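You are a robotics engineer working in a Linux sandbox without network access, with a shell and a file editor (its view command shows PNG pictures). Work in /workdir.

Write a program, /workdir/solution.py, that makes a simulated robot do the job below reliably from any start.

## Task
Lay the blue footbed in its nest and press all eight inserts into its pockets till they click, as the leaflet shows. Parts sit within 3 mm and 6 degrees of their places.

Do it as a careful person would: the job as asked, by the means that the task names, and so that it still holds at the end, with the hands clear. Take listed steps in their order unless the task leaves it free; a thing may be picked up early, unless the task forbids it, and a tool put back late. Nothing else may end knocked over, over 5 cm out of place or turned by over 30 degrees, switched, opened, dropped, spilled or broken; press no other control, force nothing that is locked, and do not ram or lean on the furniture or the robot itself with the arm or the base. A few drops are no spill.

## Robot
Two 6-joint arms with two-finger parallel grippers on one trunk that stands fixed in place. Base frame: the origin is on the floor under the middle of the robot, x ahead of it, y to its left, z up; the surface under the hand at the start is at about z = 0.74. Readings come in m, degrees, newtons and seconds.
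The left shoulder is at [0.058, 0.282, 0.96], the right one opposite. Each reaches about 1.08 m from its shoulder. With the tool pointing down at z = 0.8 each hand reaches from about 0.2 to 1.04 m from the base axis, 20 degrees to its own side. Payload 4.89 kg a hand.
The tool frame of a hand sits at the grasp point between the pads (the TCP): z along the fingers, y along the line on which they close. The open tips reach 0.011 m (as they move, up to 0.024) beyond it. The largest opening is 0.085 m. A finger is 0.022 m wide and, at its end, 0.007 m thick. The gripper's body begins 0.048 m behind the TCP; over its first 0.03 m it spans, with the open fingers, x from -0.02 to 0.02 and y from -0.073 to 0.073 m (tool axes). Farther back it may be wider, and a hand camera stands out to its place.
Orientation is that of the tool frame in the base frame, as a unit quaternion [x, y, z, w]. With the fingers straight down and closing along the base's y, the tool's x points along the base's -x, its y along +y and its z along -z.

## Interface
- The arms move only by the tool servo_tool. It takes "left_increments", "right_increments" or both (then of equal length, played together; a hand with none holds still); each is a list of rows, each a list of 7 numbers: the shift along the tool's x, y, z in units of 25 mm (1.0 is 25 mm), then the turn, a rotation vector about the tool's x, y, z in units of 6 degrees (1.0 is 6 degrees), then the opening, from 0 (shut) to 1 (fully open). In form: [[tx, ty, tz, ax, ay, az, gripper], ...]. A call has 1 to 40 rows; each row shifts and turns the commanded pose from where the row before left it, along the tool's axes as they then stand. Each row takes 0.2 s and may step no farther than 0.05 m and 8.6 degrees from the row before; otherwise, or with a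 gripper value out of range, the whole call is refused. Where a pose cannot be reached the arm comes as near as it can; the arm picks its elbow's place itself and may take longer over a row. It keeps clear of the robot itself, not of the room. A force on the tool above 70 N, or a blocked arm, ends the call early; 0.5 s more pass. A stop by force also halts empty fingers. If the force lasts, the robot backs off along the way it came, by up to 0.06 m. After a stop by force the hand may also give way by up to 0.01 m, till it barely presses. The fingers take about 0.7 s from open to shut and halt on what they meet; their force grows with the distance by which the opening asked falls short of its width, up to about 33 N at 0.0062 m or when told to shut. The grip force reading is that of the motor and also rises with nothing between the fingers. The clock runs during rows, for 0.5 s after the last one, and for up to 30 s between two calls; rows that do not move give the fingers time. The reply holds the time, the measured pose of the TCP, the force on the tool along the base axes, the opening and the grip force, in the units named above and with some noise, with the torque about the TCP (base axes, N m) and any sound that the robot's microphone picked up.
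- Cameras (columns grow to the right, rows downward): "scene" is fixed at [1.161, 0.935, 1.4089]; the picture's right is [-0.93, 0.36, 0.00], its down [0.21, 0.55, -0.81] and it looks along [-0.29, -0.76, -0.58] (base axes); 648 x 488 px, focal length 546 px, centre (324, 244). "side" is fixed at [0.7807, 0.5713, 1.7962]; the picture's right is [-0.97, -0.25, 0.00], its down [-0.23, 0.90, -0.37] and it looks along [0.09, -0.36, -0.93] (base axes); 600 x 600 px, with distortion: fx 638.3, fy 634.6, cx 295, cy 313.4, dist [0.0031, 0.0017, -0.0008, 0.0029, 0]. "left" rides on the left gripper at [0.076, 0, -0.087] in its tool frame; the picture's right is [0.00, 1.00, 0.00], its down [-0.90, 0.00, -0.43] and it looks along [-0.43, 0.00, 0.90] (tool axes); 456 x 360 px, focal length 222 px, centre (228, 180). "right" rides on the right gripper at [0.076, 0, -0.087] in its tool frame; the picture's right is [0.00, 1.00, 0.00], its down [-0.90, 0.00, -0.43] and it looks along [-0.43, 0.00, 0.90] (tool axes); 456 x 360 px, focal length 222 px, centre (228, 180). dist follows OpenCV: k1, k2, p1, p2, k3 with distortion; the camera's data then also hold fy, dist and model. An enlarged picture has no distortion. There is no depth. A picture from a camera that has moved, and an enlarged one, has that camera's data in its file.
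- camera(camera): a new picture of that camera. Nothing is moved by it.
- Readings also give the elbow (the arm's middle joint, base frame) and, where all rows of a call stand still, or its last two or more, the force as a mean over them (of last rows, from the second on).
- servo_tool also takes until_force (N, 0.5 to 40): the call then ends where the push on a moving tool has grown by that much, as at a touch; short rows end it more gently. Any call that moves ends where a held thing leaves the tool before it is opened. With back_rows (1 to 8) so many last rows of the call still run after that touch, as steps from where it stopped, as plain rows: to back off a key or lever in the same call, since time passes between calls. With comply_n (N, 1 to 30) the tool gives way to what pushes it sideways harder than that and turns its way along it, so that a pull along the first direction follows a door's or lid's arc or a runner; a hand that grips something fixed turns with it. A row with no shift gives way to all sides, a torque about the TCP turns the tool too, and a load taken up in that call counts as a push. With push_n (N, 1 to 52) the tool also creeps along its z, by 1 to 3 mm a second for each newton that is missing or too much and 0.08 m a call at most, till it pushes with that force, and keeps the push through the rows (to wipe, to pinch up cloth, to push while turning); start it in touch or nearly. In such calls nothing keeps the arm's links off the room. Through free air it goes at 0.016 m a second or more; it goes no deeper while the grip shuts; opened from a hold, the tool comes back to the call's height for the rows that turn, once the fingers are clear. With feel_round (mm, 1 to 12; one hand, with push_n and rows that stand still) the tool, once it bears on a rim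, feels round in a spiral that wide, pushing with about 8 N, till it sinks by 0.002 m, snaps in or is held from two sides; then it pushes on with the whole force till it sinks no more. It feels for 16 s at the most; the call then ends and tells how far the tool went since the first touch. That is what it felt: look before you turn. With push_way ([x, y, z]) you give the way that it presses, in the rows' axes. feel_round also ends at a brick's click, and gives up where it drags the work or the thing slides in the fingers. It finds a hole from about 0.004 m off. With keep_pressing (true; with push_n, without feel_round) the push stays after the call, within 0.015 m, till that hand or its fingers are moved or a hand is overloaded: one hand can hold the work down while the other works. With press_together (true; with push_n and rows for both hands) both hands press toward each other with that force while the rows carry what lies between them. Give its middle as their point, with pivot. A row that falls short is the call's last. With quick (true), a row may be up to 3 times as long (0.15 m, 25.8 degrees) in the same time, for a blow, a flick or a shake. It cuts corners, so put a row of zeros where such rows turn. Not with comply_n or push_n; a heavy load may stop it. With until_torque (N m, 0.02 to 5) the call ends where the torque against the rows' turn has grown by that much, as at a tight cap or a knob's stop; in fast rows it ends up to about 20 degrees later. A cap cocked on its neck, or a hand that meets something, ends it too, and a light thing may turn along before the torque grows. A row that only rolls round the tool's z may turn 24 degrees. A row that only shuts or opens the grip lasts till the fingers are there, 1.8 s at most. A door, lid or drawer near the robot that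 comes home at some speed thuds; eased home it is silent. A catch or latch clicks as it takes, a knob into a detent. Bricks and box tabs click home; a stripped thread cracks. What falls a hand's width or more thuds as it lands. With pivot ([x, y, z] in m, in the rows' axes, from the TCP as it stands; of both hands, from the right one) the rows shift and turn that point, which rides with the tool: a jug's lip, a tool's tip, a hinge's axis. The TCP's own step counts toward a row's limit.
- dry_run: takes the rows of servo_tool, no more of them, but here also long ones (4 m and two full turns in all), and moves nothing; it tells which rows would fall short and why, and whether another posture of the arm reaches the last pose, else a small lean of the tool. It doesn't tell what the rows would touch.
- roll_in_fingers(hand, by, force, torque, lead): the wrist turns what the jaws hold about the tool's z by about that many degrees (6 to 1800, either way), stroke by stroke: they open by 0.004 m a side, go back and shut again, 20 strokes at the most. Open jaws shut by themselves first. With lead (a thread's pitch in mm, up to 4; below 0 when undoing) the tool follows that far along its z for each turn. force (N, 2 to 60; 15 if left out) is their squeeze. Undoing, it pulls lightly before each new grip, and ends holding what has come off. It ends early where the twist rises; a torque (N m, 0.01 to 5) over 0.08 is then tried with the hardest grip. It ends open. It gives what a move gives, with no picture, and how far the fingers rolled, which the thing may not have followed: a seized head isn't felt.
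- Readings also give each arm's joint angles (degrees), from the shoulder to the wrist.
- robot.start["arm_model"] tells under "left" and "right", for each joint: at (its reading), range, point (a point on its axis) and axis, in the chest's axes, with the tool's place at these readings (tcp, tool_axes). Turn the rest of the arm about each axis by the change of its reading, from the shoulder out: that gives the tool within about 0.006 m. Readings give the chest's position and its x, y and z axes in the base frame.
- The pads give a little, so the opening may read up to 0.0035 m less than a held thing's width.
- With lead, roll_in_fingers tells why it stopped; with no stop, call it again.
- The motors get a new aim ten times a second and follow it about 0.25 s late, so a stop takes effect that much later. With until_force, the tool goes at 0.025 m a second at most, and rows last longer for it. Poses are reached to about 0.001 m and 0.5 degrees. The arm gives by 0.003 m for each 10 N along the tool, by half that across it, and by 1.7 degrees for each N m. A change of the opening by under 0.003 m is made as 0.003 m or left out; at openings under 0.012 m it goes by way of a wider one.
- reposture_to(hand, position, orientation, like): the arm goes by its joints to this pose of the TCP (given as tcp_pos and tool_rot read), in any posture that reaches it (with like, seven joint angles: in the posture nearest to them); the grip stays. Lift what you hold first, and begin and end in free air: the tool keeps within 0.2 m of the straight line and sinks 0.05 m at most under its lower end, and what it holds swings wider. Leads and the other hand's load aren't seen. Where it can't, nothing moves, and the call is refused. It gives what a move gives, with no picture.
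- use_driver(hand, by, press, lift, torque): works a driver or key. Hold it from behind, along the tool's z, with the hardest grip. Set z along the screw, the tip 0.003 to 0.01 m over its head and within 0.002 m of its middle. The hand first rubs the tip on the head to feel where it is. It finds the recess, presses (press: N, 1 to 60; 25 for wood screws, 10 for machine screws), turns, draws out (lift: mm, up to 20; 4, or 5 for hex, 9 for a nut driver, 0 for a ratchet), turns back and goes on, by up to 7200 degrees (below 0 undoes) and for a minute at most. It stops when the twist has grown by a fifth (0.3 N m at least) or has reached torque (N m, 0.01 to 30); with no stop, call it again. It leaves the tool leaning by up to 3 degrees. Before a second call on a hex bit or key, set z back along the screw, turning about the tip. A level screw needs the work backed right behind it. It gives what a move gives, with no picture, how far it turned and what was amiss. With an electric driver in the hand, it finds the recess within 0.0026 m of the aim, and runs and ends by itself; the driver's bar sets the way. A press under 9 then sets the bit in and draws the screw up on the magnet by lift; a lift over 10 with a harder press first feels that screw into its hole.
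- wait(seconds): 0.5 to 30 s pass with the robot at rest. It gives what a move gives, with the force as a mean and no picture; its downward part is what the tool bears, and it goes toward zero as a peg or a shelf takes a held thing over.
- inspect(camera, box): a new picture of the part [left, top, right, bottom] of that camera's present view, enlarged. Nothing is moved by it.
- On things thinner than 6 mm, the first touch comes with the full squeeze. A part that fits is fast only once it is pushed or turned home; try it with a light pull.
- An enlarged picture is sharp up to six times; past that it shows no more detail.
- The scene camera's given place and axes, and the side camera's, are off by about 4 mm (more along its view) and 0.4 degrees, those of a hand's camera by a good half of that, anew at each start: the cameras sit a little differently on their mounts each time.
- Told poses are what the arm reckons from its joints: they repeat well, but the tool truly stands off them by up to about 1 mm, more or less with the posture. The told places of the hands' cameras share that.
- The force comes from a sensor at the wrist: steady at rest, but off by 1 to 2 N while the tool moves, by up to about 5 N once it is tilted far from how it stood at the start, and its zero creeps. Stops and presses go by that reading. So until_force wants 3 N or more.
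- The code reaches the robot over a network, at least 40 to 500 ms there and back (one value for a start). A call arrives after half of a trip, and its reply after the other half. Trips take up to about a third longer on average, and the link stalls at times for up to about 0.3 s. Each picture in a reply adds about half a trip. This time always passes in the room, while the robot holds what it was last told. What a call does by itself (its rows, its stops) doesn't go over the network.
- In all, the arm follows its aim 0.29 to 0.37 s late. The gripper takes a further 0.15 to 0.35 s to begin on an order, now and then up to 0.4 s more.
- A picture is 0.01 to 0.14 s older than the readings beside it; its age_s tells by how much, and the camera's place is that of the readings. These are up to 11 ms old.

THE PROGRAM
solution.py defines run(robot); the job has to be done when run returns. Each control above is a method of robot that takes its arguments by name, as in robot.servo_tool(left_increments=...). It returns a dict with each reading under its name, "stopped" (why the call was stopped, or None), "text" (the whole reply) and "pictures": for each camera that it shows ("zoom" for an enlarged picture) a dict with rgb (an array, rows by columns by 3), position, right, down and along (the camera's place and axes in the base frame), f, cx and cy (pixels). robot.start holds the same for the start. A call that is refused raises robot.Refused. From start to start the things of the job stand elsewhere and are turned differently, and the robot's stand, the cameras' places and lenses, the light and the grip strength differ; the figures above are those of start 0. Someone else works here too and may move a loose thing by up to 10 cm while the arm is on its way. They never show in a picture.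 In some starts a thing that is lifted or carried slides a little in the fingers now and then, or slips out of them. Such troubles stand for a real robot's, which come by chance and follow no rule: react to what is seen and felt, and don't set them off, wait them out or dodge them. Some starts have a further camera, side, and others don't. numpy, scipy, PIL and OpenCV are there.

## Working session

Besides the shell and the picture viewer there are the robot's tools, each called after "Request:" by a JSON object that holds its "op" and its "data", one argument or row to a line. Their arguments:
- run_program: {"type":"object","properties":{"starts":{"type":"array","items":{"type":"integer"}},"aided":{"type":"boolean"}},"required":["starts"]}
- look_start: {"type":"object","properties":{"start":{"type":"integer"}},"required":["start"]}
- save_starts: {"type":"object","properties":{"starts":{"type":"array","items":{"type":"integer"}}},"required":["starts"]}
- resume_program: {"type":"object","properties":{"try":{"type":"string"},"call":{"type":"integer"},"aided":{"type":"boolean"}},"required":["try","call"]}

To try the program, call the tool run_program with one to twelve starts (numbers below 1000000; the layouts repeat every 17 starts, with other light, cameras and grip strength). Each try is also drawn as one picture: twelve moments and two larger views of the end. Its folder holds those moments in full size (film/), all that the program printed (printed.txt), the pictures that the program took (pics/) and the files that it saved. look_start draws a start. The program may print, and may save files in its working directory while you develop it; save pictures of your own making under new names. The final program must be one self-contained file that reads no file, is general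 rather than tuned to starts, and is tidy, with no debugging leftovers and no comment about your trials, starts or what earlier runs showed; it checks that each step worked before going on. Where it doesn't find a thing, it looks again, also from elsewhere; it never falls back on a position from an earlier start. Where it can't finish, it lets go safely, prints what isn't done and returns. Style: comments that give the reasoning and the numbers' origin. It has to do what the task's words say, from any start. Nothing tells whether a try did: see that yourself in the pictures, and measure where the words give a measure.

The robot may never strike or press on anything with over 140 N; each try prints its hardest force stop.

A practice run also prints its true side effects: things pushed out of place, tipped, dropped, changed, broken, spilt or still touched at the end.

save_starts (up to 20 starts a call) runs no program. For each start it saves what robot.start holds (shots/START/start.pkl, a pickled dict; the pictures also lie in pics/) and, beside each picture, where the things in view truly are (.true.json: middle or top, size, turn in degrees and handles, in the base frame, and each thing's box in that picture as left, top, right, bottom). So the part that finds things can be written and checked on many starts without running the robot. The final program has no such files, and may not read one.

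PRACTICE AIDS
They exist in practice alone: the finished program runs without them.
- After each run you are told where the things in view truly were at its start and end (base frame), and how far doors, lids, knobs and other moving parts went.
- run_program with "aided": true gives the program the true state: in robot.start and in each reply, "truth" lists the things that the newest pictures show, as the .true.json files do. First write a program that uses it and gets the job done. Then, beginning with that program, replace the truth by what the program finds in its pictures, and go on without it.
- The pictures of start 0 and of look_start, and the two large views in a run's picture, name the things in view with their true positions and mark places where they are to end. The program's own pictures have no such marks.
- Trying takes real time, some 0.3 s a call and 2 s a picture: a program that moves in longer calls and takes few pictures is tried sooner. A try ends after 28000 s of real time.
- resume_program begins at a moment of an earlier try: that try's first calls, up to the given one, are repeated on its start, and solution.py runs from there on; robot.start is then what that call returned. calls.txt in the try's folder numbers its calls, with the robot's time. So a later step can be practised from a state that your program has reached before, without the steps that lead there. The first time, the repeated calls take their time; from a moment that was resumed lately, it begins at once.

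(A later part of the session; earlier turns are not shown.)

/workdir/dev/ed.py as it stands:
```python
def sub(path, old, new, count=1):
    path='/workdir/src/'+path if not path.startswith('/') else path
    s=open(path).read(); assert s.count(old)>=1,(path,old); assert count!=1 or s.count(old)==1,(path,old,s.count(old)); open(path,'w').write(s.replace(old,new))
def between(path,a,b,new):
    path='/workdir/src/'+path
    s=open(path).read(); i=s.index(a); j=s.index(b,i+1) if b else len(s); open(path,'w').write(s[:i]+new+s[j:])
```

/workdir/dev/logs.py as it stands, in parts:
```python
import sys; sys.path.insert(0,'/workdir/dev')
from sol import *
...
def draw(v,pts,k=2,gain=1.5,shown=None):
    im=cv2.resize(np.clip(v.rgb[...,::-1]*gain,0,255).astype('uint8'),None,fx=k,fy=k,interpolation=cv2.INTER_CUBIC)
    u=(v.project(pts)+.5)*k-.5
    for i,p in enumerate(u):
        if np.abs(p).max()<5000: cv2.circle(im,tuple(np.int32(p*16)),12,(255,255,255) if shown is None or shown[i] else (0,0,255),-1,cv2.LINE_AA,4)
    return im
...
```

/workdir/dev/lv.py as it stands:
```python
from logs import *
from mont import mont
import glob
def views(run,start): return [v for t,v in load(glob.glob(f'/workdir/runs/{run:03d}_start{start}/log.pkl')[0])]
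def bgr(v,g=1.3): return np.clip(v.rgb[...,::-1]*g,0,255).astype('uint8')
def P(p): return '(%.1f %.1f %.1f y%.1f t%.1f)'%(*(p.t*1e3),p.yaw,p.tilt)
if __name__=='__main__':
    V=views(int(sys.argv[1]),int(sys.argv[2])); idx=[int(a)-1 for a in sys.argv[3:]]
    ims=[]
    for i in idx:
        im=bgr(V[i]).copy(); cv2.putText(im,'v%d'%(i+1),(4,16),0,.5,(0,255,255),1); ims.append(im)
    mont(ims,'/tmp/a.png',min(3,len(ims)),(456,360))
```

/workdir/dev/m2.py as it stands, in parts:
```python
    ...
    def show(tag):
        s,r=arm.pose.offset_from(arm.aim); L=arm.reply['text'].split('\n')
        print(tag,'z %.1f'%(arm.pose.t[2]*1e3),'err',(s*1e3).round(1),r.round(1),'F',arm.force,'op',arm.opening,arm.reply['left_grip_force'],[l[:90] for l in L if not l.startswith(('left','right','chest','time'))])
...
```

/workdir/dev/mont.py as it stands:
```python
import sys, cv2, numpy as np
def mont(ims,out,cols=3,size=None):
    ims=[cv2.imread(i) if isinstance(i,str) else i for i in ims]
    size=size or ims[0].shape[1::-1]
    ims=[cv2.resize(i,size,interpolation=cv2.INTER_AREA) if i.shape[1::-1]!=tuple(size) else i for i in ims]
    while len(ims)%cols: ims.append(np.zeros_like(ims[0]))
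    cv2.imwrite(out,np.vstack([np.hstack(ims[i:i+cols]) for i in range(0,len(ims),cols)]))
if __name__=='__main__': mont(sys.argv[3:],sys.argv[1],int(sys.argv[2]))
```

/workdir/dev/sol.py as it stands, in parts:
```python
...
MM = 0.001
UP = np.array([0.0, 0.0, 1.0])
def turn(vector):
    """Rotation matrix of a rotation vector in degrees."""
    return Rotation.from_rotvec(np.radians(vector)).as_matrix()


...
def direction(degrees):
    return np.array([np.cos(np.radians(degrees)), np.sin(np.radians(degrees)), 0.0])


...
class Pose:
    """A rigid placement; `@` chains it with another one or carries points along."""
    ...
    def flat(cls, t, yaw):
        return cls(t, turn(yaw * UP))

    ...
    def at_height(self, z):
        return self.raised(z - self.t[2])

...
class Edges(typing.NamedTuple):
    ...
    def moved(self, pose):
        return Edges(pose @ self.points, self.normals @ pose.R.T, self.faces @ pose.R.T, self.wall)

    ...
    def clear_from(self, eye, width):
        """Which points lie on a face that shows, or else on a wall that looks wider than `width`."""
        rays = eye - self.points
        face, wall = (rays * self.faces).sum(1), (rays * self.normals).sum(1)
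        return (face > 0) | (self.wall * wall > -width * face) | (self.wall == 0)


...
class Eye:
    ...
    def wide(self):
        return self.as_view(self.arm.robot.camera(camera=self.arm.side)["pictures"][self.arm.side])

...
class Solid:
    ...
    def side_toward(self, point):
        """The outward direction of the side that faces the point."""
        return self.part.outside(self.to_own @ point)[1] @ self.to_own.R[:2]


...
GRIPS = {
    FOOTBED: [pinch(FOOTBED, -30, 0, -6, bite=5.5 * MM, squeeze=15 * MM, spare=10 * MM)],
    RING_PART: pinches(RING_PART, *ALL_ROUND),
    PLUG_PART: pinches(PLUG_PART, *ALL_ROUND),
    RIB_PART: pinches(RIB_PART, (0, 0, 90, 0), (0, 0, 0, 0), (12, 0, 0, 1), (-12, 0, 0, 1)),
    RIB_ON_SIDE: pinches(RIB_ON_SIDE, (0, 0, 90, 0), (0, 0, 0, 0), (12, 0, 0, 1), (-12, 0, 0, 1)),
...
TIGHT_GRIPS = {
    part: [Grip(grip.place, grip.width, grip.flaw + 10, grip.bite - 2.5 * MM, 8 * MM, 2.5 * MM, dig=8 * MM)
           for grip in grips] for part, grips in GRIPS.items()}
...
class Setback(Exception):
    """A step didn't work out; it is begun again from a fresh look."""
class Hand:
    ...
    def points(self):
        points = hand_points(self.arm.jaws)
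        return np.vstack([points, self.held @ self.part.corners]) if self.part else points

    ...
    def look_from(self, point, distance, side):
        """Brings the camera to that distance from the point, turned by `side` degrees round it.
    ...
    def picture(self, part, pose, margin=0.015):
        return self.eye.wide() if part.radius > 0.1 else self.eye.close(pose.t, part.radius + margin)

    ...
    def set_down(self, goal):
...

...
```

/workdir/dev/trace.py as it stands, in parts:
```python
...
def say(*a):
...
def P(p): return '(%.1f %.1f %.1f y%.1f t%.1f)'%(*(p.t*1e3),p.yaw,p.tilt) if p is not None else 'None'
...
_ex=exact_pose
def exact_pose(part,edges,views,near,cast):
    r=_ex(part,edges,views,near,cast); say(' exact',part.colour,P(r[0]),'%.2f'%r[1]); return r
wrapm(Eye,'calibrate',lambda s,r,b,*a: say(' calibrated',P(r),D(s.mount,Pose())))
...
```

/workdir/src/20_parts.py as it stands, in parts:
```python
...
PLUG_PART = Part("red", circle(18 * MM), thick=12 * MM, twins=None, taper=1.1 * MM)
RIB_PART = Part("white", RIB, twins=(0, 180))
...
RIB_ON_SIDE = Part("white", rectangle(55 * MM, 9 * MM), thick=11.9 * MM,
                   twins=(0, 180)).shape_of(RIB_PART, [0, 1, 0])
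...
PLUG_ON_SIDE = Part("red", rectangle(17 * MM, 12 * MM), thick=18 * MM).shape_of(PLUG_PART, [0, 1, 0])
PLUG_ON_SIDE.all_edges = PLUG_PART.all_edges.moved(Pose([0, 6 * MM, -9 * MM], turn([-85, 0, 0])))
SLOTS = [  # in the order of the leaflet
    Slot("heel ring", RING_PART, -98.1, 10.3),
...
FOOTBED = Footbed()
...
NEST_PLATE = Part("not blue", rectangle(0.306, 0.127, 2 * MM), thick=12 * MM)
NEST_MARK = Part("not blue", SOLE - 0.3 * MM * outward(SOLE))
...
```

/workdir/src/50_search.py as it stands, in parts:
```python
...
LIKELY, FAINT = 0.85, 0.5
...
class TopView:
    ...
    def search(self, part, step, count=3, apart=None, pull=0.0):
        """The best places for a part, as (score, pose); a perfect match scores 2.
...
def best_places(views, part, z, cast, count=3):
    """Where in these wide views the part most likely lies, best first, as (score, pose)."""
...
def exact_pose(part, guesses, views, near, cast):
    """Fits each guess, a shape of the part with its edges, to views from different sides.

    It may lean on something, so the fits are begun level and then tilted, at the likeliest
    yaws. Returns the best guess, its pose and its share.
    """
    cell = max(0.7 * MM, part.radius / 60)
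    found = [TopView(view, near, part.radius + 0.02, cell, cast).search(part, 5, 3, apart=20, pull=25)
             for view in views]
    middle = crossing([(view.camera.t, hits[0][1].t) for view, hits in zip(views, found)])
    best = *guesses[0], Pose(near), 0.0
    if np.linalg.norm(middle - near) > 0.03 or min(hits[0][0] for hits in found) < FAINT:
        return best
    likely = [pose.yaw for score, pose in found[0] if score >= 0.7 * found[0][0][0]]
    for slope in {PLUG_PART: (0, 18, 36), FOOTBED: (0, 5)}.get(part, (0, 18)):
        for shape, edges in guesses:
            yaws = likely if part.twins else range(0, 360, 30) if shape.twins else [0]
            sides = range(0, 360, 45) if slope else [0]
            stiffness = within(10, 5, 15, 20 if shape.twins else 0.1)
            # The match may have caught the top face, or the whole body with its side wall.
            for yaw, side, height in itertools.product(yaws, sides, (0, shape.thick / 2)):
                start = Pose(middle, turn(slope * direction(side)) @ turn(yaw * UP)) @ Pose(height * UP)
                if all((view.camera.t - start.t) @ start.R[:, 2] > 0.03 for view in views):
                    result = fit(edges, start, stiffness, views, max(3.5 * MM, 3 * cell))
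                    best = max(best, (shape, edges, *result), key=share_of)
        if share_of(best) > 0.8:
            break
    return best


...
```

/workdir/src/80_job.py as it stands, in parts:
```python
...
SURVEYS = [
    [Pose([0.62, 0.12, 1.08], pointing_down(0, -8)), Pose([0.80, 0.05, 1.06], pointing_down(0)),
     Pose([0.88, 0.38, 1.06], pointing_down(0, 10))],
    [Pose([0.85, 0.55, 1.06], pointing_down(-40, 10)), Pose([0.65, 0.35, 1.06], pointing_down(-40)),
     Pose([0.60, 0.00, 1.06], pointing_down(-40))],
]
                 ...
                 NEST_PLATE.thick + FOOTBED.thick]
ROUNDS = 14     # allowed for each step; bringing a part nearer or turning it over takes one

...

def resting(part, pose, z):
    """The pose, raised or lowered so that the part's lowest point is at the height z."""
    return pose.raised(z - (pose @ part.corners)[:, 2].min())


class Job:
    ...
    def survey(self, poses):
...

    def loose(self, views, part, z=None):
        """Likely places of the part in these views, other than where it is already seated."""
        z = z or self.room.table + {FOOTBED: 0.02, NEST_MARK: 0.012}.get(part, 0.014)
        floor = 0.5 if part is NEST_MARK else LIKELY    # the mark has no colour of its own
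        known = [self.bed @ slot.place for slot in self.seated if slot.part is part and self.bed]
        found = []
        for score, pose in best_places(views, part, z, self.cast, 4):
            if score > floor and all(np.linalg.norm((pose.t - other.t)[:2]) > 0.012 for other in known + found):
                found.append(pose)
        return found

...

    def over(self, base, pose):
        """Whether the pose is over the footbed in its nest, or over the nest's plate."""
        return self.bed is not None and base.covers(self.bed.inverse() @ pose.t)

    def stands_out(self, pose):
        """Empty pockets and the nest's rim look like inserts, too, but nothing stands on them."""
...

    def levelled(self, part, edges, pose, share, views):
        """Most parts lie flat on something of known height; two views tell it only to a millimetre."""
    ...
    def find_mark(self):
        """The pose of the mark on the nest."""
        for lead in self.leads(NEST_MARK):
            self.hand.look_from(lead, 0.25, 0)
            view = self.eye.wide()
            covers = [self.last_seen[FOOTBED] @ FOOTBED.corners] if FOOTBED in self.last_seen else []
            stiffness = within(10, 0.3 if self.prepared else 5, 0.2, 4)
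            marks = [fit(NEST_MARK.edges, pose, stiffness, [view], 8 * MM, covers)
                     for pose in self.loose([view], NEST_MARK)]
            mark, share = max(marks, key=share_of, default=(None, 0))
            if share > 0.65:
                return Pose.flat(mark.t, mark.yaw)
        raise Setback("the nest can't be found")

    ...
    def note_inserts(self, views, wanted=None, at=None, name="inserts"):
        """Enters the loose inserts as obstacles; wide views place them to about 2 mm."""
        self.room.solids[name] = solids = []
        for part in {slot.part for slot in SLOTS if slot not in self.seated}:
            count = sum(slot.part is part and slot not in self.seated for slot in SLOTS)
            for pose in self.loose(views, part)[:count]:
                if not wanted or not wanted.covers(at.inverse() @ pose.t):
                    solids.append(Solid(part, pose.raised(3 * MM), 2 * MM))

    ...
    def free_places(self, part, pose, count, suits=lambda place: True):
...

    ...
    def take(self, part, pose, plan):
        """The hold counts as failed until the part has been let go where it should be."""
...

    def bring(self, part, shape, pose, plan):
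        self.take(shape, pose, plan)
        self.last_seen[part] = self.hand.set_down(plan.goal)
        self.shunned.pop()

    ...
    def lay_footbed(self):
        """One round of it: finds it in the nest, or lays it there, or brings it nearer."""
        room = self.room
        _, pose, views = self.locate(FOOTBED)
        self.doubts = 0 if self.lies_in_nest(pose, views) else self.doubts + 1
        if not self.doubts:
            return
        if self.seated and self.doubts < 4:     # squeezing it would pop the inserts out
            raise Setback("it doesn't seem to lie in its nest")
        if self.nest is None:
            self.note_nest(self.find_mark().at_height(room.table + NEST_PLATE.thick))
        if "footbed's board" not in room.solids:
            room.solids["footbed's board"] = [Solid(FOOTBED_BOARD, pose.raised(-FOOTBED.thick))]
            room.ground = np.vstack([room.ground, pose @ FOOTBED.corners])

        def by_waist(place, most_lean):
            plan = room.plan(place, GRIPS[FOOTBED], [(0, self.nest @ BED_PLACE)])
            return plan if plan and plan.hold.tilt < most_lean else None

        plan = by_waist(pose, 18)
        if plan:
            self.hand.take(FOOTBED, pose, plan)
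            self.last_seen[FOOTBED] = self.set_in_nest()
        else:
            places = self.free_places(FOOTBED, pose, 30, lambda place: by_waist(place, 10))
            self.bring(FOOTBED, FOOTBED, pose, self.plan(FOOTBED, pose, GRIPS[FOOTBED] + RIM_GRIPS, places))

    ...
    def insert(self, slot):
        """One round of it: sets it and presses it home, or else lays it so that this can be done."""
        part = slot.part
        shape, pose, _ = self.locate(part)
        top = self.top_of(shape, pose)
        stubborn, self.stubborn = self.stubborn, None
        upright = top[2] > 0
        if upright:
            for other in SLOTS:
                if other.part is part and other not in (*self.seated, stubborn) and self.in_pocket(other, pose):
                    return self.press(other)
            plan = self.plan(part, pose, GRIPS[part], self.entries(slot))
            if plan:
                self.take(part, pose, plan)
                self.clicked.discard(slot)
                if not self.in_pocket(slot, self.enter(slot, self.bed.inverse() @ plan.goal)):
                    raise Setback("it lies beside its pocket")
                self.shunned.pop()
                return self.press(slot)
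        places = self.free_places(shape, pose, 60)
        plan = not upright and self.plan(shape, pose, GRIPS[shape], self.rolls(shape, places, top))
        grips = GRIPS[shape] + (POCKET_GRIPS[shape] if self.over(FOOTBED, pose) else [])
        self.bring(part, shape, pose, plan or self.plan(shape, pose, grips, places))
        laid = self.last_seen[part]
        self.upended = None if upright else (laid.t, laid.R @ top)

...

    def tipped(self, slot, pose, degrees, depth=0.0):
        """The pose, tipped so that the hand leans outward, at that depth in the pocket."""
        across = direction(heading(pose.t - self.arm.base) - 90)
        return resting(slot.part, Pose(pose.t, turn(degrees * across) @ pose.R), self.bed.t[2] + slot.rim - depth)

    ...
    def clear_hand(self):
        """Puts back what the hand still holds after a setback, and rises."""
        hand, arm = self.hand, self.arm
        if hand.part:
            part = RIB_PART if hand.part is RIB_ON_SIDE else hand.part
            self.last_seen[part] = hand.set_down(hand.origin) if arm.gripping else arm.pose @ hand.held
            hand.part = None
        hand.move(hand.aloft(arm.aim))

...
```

```bash
cd /workdir; cat > /tmp/e.py <<'E'
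import sys; sys.path.insert(0,'/workdir/dev')
from ed import *
sub('20_parts.py','''PLUG_ON_SIDE.all_edges = PLUG_PART.all_edges.moved(Pose([0, 6 * MM, -9 * MM], turn([-85, 0, 0])))
''','''PLUG_ON_SIDE.edges = PLUG_ON_SIDE.all_edges = PLUG_PART.all_edges.moved(
    Pose([0, 6 * MM, -9 * MM], turn([-85, 0, 0])))
''')
sub('50_search.py','''            sides = range(0, 360, 45) if slope else [0]
''','''            sides = range(0, 360, 180 if shape is PLUG_ON_SIDE else 45) if slope else [0]
''')
sub('50_search.py','''                start = Pose(middle, turn(slope * direction(side)) @ turn(yaw * UP)) @ Pose(height * UP)
''','''                start = Pose.flat(middle, yaw) @ Pose(R=turn(slope * direction(side))) @ Pose(height * UP)
''')
between('80_job.py','    def loose(','    def over(','''    def loose(self, views, part, floor, z=None):
        """Places where these views show something like the part, other than where it is seated."""
        z = z or self.usual_height(part)
        known = [(self.bed @ slot.place).t for slot in self.seated if slot.part is part and self.bed]
        found = []
        for score, pose in best_places(views, part, z, self.cast, 5):
            if score > floor and away(pose.t, known + [other.t for other in found]):
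                found.append(pose)
        return found

    def usual_height(self, part):
        return self.room.table + {FOOTBED: 0.02, NEST_MARK: NEST_PLATE.thick}.get(part, 0.014)

    def leads(self, part):
        """Places worth a closer look: where it was last, then what old and new surveys show."""
        if part in self.last_seen:
            yield self.last_seen[part].t
        given = []
        for poses in [None] + SURVEYS:
            if poses:
                self.survey(poses)
            # What is only faintly like it has to wait until the table has been surveyed anew.
            found = self.loose(self.views, part, FAINT if poses or part is NEST_MARK else LIKELY)
            found = [pose.t for pose in found if away(pose.t, given)][:3]
            given += found
            yield from found

    def sightings(self, part, distance, side):
        """Brings the camera before one thing after another that looks like the part from close by."""
        tried = []
        for lead in self.leads(part):
            self.hand.look_from(lead, distance, side)
            around = self.eye.wide()
            hits = [hit for hit in self.loose([around], part, FAINT, lead[2]) if away(hit.t, tried)]
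            for hit in sorted(hits, key=lambda hit: away(hit.t, [lead], 0.02))[:2]:
                if tried or away(hit.t, [lead], 0.02):
                    self.hand.look_from(hit.t, distance, side)
                    around = self.eye.wide()
                tried.append(hit.t)
                yield hit, around

    def locate(self, part):
        """Finds a part and measures it from two sides. Returns its shape as it lies, its pose and the views."""
        distance = 0.27 if part is FOOTBED else 0.2
        side = (0, 25, -25)[self.setbacks % 3]  # new sides after each setback
        for near, around in self.sightings(part, distance, side - 28):
            views = [around if part is FOOTBED else self.hand.picture(part, near, 0.02)]
            self.hand.look_from(near.t, distance, side + 28)
            views.append(self.hand.picture(part, near, 0.02))
            guesses = [(shape, shape.all_edges) for shape in part.shapes]
            if self.over(FOOTBED, near):
                guesses.append((part, part.edges))  # a pocket hides the foot
            shape, edges, pose, share = exact_pose(part, guesses, views, near.t, self.cast)
            if share > 0.55 and self.stands_out(pose):
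                self.last_seen[part] = pose = self.levelled(shape, edges, pose, share, views)
                self.note_inserts([around], shape, pose)
                return shape, pose, views
        raise Setback("it can't be found")

''')
sub('80_job.py','''def resting(''','''def away(point, others, distance=0.012):
    """Whether the point is, seen from above, that far from all the others."""
    return all(np.linalg.norm((point - other)[:2]) > distance for other in others)


def resting(''')
sub('80_job.py','self.loose([view], NEST_MARK)]','self.loose([view], NEST_MARK, FAINT)]   # it has no colour')
sub('80_job.py','self.loose(views, part)[:count]','self.loose(views, part, LIKELY)[:count]')
sub('80_job.py','''    def bring(self, part, shape, pose, plan):
        self.take(shape, pose, plan)
        self.last_seen[part] = self.hand.set_down(plan.goal)''','''    def bring(self, shape, pose, plan):
        self.take(shape, pose, plan)
        self.last_seen[shape.kind] = self.hand.set_down(plan.goal)''')
sub('80_job.py','self.bring(FOOTBED, FOOTBED, pose,','self.bring(FOOTBED, pose,')
between('80_job.py','        places = self.free_places(shape, pose, 60)','    def tipped(','''        self.rearrange(shape, pose, top)

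    def rearrange(self, shape, pose, top):
        """Lays an insert on the bare table, within better reach or with its top nearer to upward."""
        def rolled(start, places):
            return self.plan(shape, start, GRIPS[shape], self.rolls(shape, places, top))

        upright, places = top[2] > 0, self.free_places(shape, pose, 60)
        plan = not upright and rolled(pose, places)
        if not upright and not plan:
            places = self.free_places(shape, pose, 60, lambda place: rolled(place, [(0, place)]))
        self.bring(shape, pose, plan or self.plan(shape, pose, GRIPS[shape] + TIGHT_GRIPS[shape], places))
        laid = self.last_seen[shape.kind]
        self.upended = None if upright else (laid.t, laid.R @ top)

    def top_of(self, shape, pose):
        """Which way the insert's top faces, in the frame of its pose.

        A rib looks the same on both faces, but clicks only right side up. Unless better is known,
        one that lies flat counts as right, and one on its side as having rolled off the board.
        """
        if shape.kind is not RIB_PART:
            return shape.top
        way = UP
        if self.upended and not away(pose.t, [self.upended[0]], 0.025):
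            way = self.upended[1]
        elif shape is RIB_ON_SIDE and "board" in self.room.solids:
            way = self.room.solids["board"][0].side_toward(pose.t)
        return shape.top if way @ pose.R @ shape.top >= 0 else -shape.top

    def rolls(self, shape, places, top):
        """Goals that turn an insert's top a quarter turn upward.

        Taken with the hand leaning one way, it is let go with the hand leaning the other way,
        past its tipping point; that lies between 37 and 58 degrees.
        """
        return [(cost + gap / 2, resting(shape, place @ Pose(R=turn([roll, 0, 0])), self.room.table + gap * MM))
                for cost, place in places for roll in (-64, 64) if roll * top[1] >= 0 for gap in (2, 4, 6, 8)]

''')
sub('80_job.py','''        upright = top[2] > 0
        if upright:
            for other''','''        if top[2] > 0:
            for other''')
sub('80_job.py','''            part = RIB_PART if hand.part is RIB_ON_SIDE else hand.part
            self.last_seen[part] = hand.set_down(hand.origin) if arm.gripping else arm.pose @ hand.held
            hand.part = None
''','''            part = hand.part.kind
            self.last_seen[part] = (hand.set_down(hand.origin) if arm.gripping
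                                    else (arm.pose @ hand.held).at_height(self.usual_height(part)))
            hand.part = None
''')
sub('80_job.py','ROUNDS = 14 ','ROUNDS = 20 ')
sub('/workdir/dev/trace.py','''def exact_pose(part,edges,views,near,cast):
    r=_ex(part,edges,views,near,cast); say(' exact',part.colour,P(r[0]),'%.2f'%r[1]); return r''','''def NM(p): return [k for k,x in globals().items() if x is p][0]
def exact_pose(part,g,views,near,cast):
    r=_ex(part,g,views,near,cast); say(' exact',part.colour,P(r[2]),NM(r[0]),'' if r[1] is r[0].all_edges else 'top','%.2f'%r[3]); return r''')
E
python3 /tmp/e.py; dev/build.sh dev/trace.py; cd dev; cat > t7.py <<'E'
from lv import *
import re,time
def NM(p): return [k for k,x in globals().items() if x is p][0]
def run(part,V,near):
    cast=np.zeros(2); o=[]
    t=time.time(); r=exact_pose(part,[(s,s.all_edges) for s in part.shapes],V,near,cast); o.append('%s %s %.2f %.1fs'%(NM(r[0]),P(r[2]),r[3],time.time()-t))
    o+=['%.2f'%exact_pose(part,[(s,s.all_edges)],V,near,cast)[3] for s in part.shapes]
    return ' '.join(o)
for rn,sts in ((21,(120,121,122,123,124,125,126,130)),(20,(102,103,104,105,106,107,108,109,110,111,112,118))):
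  for s in sts:
    VV=views(rn,s); seen=set()
    for l in open(f'/workdir/runs/{rn:03d}_start{s}/trace.txt'):
        if 'exact red' in l:
            vi=int(re.search(r'v(\d+)',l).group(1)); x=np.array(re.search(r'\((.*?) y',l).group(1).split(),float)*MM
            key=tuple((x[:2]/.01).round())
            if key in seen: continue
            seen.add(key); print(s,vi,l.split('red')[1].strip(),'|',run(PLUG_PART,VV[vi-2:vi],x),flush=True)
E
python3 t7.py; grep -h DROPPED.*plug ../runs/021*/trace.txt
```

```text
120 61 (965.7 40.3 753.1 y0.0 t0.0) 0.00 | PLUG_PART (965.7 40.3 753.1 y0.0 t0.0) 0.00 0.0s 0.00 0.00 0.00
120 68 (980.2 27.7 753.1 y0.0 t0.0) 0.00 | PLUG_PART (980.2 27.7 753.1 y0.0 t0.0) 0.00 0.0s 0.00 0.00 0.00
120 71 (846.8 209.2 764.7 y-0.0 t7.5) 0.65 | PLUG_ON_SIDE (857.2 208.9 765.5 y87.2 t56.3) 0.53 8.0s 0.49 0.47 0.53
120 93 (837.1 212.7 791.7 y0.0 t0.0) 0.00 | PLUG_PART (837.1 212.7 791.7 y0.0 t0.0) 0.00 0.0s 0.00 0.00 0.00
120 96 (779.2 20.4 759.1 y0.0 t0.6) 0.85 | PLUG_PART (779.3 20.4 759.2 y0.3 t1.0) 0.77 6.5s 0.77 0.50 0.74
120 106 (782.9 30.1 760.2 y0.0 t1.3) 0.97 | PLUG_PART (782.9 30.1 760.2 y0.0 t1.2) 0.88 1.0s 0.88 0.54 0.84
121 35 (893.2 -52.5 752.1 y-0.3 t2.9) 0.69 | PLUG_PART (893.4 -52.6 752.0 y-0.1 t1.1) 0.69 6.7s 0.69 0.54 0.47
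121 42 (904.9 -18.0 791.9 y0.0 t0.0) 0.00 | PLUG_PART (904.9 -18.0 791.9 y0.0 t0.0) 0.00 0.0s 0.00 0.00 0.00
121 45 (916.1 -67.7 751.7 y13.4 t52.3) 0.81 | PLUG_ON_TOP (910.6 -60.1 752.0 y0.0 t0.6) 0.90 1.0s 0.64 0.90 0.92
121 50 (917.4 -58.2 757.7 y11.9 t49.6) 0.72 | PLUG_ON_SIDE (918.1 -65.1 746.1 y-123.8 t88.2) 0.70 7.1s 0.54 0.69 0.70
122 35 (795.6 75.0 761.5 y-0.0 t0.6) 0.95 | PLUG_PART (795.6 75.0 761.6 y-0.0 t1.0) 0.83 1.0s 0.83 0.52 0.82
122 42 (824.8 111.8 793.8 y0.0 t0.0) 0.00 | PLUG_PART (824.8 111.8 793.8 y0.0 t0.0) 0.00 0.0s 0.00 0.00 0.00
122 46 (816.3 94.8 752.2 y-0.9 t12.1) 0.63 | PLUG_ON_TOP (815.6 95.8 754.8 y0.0 t0.8) 0.89 1.1s 0.66 0.89 0.92
122 54 (941.1 111.0 766.8 y0.6 t11.6) 0.77 | PLUG_ON_TOP (942.0 111.2 768.9 y0.0 t2.0) 0.59 6.5s 0.56 0.59 0.57
123 47 (732.5 168.9 755.2 y-6.1 t36.0) 0.92 | PLUG_ON_SIDE (726.9 159.8 756.6 y-32.2 t50.2) 0.88 3.8s 0.87 0.55 0.88
123 54 (774.6 246.9 795.1 y0.0 t0.0) 0.00 | PLUG_PART (774.6 246.9 795.1 y0.0 t0.0) 0.00 0.0s 0.00 0.00 0.00
123 58 (781.3 234.5 765.8 y2.0 t27.4) 0.45 | PLUG_ON_SIDE (778.0 236.3 773.4 y67.4 t6.4) 0.95 1.1s 0.40 0.41 0.95
123 62 (972.1 43.1 754.4 y0.0 t0.0) 0.00 | PLUG_PART (972.1 43.1 754.4 y0.0 t0.0) 0.00 0.0s 0.00 0.00 0.00
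123 72 (970.7 46.6 754.4 y0.0 t0.0) 0.00 | PLUG_PART (970.7 46.6 754.4 y0.0 t0.0) 0.00 0.0s 0.00 0.00 0.00
123 81 (982.8 29.4 754.4 y0.0 t0.0) 0.00 | PLUG_PART (982.8 29.4 754.4 y0.0 t0.0) 0.00 0.0s 0.00 0.00 0.00
123 112 (778.2 249.7 795.1 y0.0 t0.0) 0.00 | PLUG_PART (778.2 249.7 795.1 y0.0 t0.0) 0.00 0.0s 0.00 0.00 0.00
123 144 (993.4 19.6 754.4 y0.0 t0.0) 0.00 | PLUG_PART (993.4 19.6 754.4 y0.0 t0.0) 0.00 0.0s 0.00 0.00 0.00
123 150 (780.3 235.8 769.3 y9.0 t28.2) 0.44 | PLUG_ON_SIDE (777.9 236.7 774.2 y67.4 t6.9) 0.93 1.1s 0.39 0.36 0.93
123 155 (975.4 47.2 754.4 y0.0 t0.0) 0.00 | PLUG_PART (975.4 47.2 754.4 y0.0 t0.0) 0.00 0.0s 0.00 0.00 0.00
123 293 (972.8 -7.4 754.4 y0.0 t0.0) 0.00 | PLUG_PART (972.8 -7.4 754.4 y0.0 t0.0) 0.00 0.0s 0.00 0.00 0.00
123 416 (938.7 346.3 765.9 y-0.0 t7.7) 0.69 | PLUG_ON_SIDE (949.1 346.6 766.8 y91.9 t57.3) 0.54 6.7s 0.53 0.43 0.54
124 107 (725.0 28.0 760.0 y-0.0 t1.1) 0.97 | PLUG_PART (725.0 28.0 760.0 y-0.0 t0.8) 0.85 1.0s 0.85 0.55 0.81
124 114 (754.2 171.0 791.8 y0.0 t0.0) 0.00 | PLUG_PART (754.2 171.0 791.8 y0.0 t0.0) 0.00 0.0s 0.00 0.00 0.00
124 118 (758.8 143.7 750.7 y0.0 t1.0) 0.92 | PLUG_PART (758.9 143.7 750.6 y0.1 t1.1) 0.79 6.7s 0.79 0.50 0.76
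124 125 (761.5 204.9 791.7 y0.0 t0.0) 0.00 | PLUG_PART (761.5 204.9 791.7 y0.0 t0.0) 0.00 0.0s 0.00 0.00 0.00
124 129 (771.6 190.1 762.2 y0.0 t1.4) 0.84 | PLUG_PART (771.6 190.2 762.4 y0.9 t4.2) 0.72 7.0s 0.72 0.52 0.70
125 43 (765.2 72.2 752.9 y-0.0 t0.1) 0.89 | PLUG_PART (765.2 72.2 753.0 y0.2 t1.6) 0.77 6.8s 0.77 0.52 0.68
125 49 (870.4 317.7 766.8 y0.5 t7.8) 0.69 | PLUG_ON_SIDE (878.3 324.2 767.2 y128.9 t64.3) 0.54 6.9s 0.53 0.54 0.54
125 93 (1039.0 -61.4 753.7 y0.0 t0.0) 0.00 | PLUG_PART (1039.0 -61.4 753.7 y0.0 t0.0) 0.00 0.0s 0.00 0.00 0.00
125 99 (841.3 245.7 773.1 y-0.0 t0.2) 0.94 | PLUG_PART (841.3 245.7 773.1 y0.0 t0.6) 0.82 1.2s 0.82 0.55 0.82
126 50 (784.0 131.7 751.1 y0.0 t0.5) 0.93 | PLUG_PART (784.0 131.7 751.2 y0.0 t1.2) 0.81 1.2s 0.81 0.53 0.79
126 57 (764.4 228.0 791.9 y0.0 t0.0) 0.00 | PLUG_PART (764.4 228.0 791.9 y0.0 t0.0) 0.00 0.0s 0.00 0.00 0.00
126 61 (782.2 200.4 748.6 y-1.3 t12.0) 0.61 | PLUG_ON_TOP (781.1 200.8 751.0 y0.0 t0.6) 0.82 1.2s 0.65 0.82 0.80
126 68 (755.2 251.0 792.0 y0.0 t0.0) 0.00 | PLUG_PART (755.2 251.0 792.0 y0.0 t0.0) 0.00 0.0s 0.00 0.00 0.00
126 72 (765.1 243.6 756.6 y39.1 t84.8) 0.51 | PLUG_ON_SIDE (771.7 239.1 758.1 y-36.7 t5.4) 0.91 1.0s 0.47 0.48 0.91
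126 92 (767.3 344.3 765.3 y-0.9 t6.7) 0.64 | PLUG_ON_SIDE (774.6 352.1 764.9 y139.7 t55.6) 0.51 7.9s 0.48 0.50 0.51
130 37 (707.9 18.8 760.0 y0.0 t0.7) 0.92 | PLUG_PART (707.9 18.8 760.0 y-0.0 t0.7) 0.82 1.2s 0.82 0.51 0.82
130 44 (844.1 132.5 791.3 y0.0 t0.0) 0.00 | PLUG_PART (844.1 132.5 791.3 y0.0 t0.0) 0.00 0.0s 0.00 0.00 0.00
130 48 (845.6 114.2 749.2 y-3.4 t14.3) 0.63 | PLUG_ON_TOP (845.2 115.3 751.9 y0.0 t0.5) 0.80 1.1s 0.61 0.80 0.79
130 55 (882.6 145.1 791.2 y0.0 t0.0) 0.00 | PLUG_PART (882.6 145.1 791.2 y0.0 t0.0) 0.00 0.0s 0.00 0.00 0.00
130 59 (889.0 125.2 751.2 y-0.0 t1.0) 0.98 | PLUG_PART (889.0 125.2 751.2 y0.0 t0.4) 0.87 1.0s 0.87 0.53 0.85
130 65 (931.1 162.3 791.2 y0.0 t0.0) 0.00 | PLUG_PART (931.1 162.3 791.2 y0.0 t0.0) 0.00 0.0s 0.00 0.00 0.00
130 71 (1034.1 -64.6 753.2 y0.0 t0.0) 0.00 | PLUG_PART (1034.1 -64.6 753.2 y0.0 t0.0) 0.00 0.0s 0.00 0.00 0.00
130 77 (846.8 147.0 752.6 y0.6 t33.5) 0.50 | PLUG_ON_SIDE (845.5 149.1 758.2 y32.4 t7.5) 0.84 1.3s 0.38 0.31 0.84
130 81 (1038.4 -60.4 753.2 y0.0 t0.0) 0.00 | PLUG_PART (1038.4 -60.4 753.2 y0.0 t0.0) 0.00 0.0s 0.00 0.00 0.00
130 91 (944.3 162.1 764.8 y1.0 t6.3) 0.72 | PLUG_PART (944.3 162.1 764.8 y0.9 t6.4) 0.52 9.0s 0.52 0.46 0.47
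130 133 (932.8 170.8 791.9 y0.0 t0.0) 0.00 | PLUG_PART (932.8 170.8 791.9 y0.0 t0.0) 0.00 0.0s 0.00 0.00 0.00
130 144 (945.3 163.2 763.8 y-0.7 t6.5) 0.67 | PLUG_ON_SIDE (954.4 166.5 766.8 y112.3 t54.4) 0.49 8.3s 0.48 0.43 0.49
102 28 (815.8 90.6 751.3 y0.1 t6.1) 0.64 | PLUG_PART (815.9 90.6 751.5 y0.1 t1.1) 0.59 9.6s 0.59 0.48 0.54
103 28 (779.0 21.3 759.5 y0.0 t0.7) 0.78 | PLUG_PART (779.0 21.3 759.6 y-0.3 t3.3) 0.73 9.7s 0.73 0.51 0.71
104 28 (893.9 -52.6 752.4 y-0.0 t0.3) 0.96 | PLUG_PART (893.9 -52.6 752.4 y-0.0 t0.2) 0.90 1.4s 0.90 0.60 0.87
105 33 (795.0 75.6 760.0 y0.0 t1.3) 0.92 | PLUG_PART (795.0 75.6 760.1 y-0.0 t2.0) 0.85 1.6s 0.85 0.51 0.84
106 28 (732.7 168.5 754.6 y-5.9 t35.6) 0.92 | PLUG_ON_SIDE (726.0 160.1 755.9 y-39.2 t49.4) 0.90 4.3s 0.89 0.49 0.90
107 28 (725.0 28.3 760.8 y0.0 t1.4) 0.96 | PLUG_PART (725.0 28.3 760.8 y0.0 t1.5) 0.89 1.2s 0.89 0.55 0.88
108 28 (765.5 72.8 751.8 y-0.0 t0.3) 0.86 | PLUG_PART (765.5 72.9 751.8 y0.1 t1.4) 0.78 7.4s 0.78 0.51 0.59
109 32 (784.0 131.4 751.2 y-0.0 t0.6) 0.98 | PLUG_PART (784.1 131.4 751.2 y-0.0 t0.3) 0.88 1.2s 0.88 0.54 0.88
110 28 (660.8 23.4 760.4 y0.0 t1.0) 0.95 | PLUG_PART (660.7 23.4 760.5 y0.0 t1.2) 0.86 1.1s 0.86 0.54 0.85
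111 28 (712.1 18.8 760.5 y0.0 t1.0) 0.97 | PLUG_PART (712.1 18.8 760.5 y0.0 t1.0) 0.86 1.1s 0.86 0.53 0.78
112 28 (685.7 45.1 760.2 y0.0 t0.7) 0.96 | PLUG_PART (685.7 45.1 760.2 y0.0 t0.4) 0.83 1.2s 0.83 0.53 0.82
118 29 (741.1 11.6 759.0 y0.0 t0.4) 0.99 | PLUG_PART (741.1 11.6 759.0 y0.0 t0.4) 0.86 1.1s 0.86 0.52 0.87
[261 v97] DROPPED heel plug [0.783, 0.03, 0.754] tilt 0
[286 v107] DROPPED heel plug [0.838, 0.182, 0.767] tilt 0
[112 v36] DROPPED heel plug [0.91, -0.06, 0.746] tilt 180
[113 v36] DROPPED heel plug [0.816, 0.096, 0.746] tilt 180
[142 v48] DROPPED heel plug [0.778, 0.235, 0.764] tilt 90
[262 v108] DROPPED heel plug [0.759, 0.144, 0.746] tilt 0
[289 v119] DROPPED heel plug [0.771, 0.19, 0.758] tilt 0
[327 v132] DROPPED heel plug [0.789, 0.254, 0.761] tilt 0
[135 v44] DROPPED heel plug [0.841, 0.246, 0.767] tilt 0
[297 v102] DROPPED heel plug [0.872, 0.317, 0.761] tilt 0
[149 v51] DROPPED heel plug [0.781, 0.201, 0.746] tilt 180
[176 v62] DROPPED heel plug [0.771, 0.239, 0.749] tilt 90
[118 v38] DROPPED heel plug [0.845, 0.115, 0.746] tilt 180
[145 v49] DROPPED heel plug [0.889, 0.125, 0.746] tilt 0
[172 v60] DROPPED heel plug [0.847, 0.149, 0.749] tilt 90
```

```bash
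cd /workdir/dev; cat > t8.py <<'E'
from lv import *
ims=[]
for rn,s,vi,x in ((20,102,28,(815.9,90.6,751.5)),(20,103,28,(779.0,21.3,759.6)),(21,121,35,(893.4,-52.6,752))):
    for v in views(rn,s)[vi-2:vi]:
        e=PLUG_PART.all_edges.moved(Pose(np.array(x)*MM)); ims.append(draw(v,e.points[::3],1,1.3,e.clear_from(v.camera.t,1.5*MM)[::3]))
mont(ims,'/tmp/a.png',2,(456,360))
E
python3 t8.py
```

```text
(no output)
```

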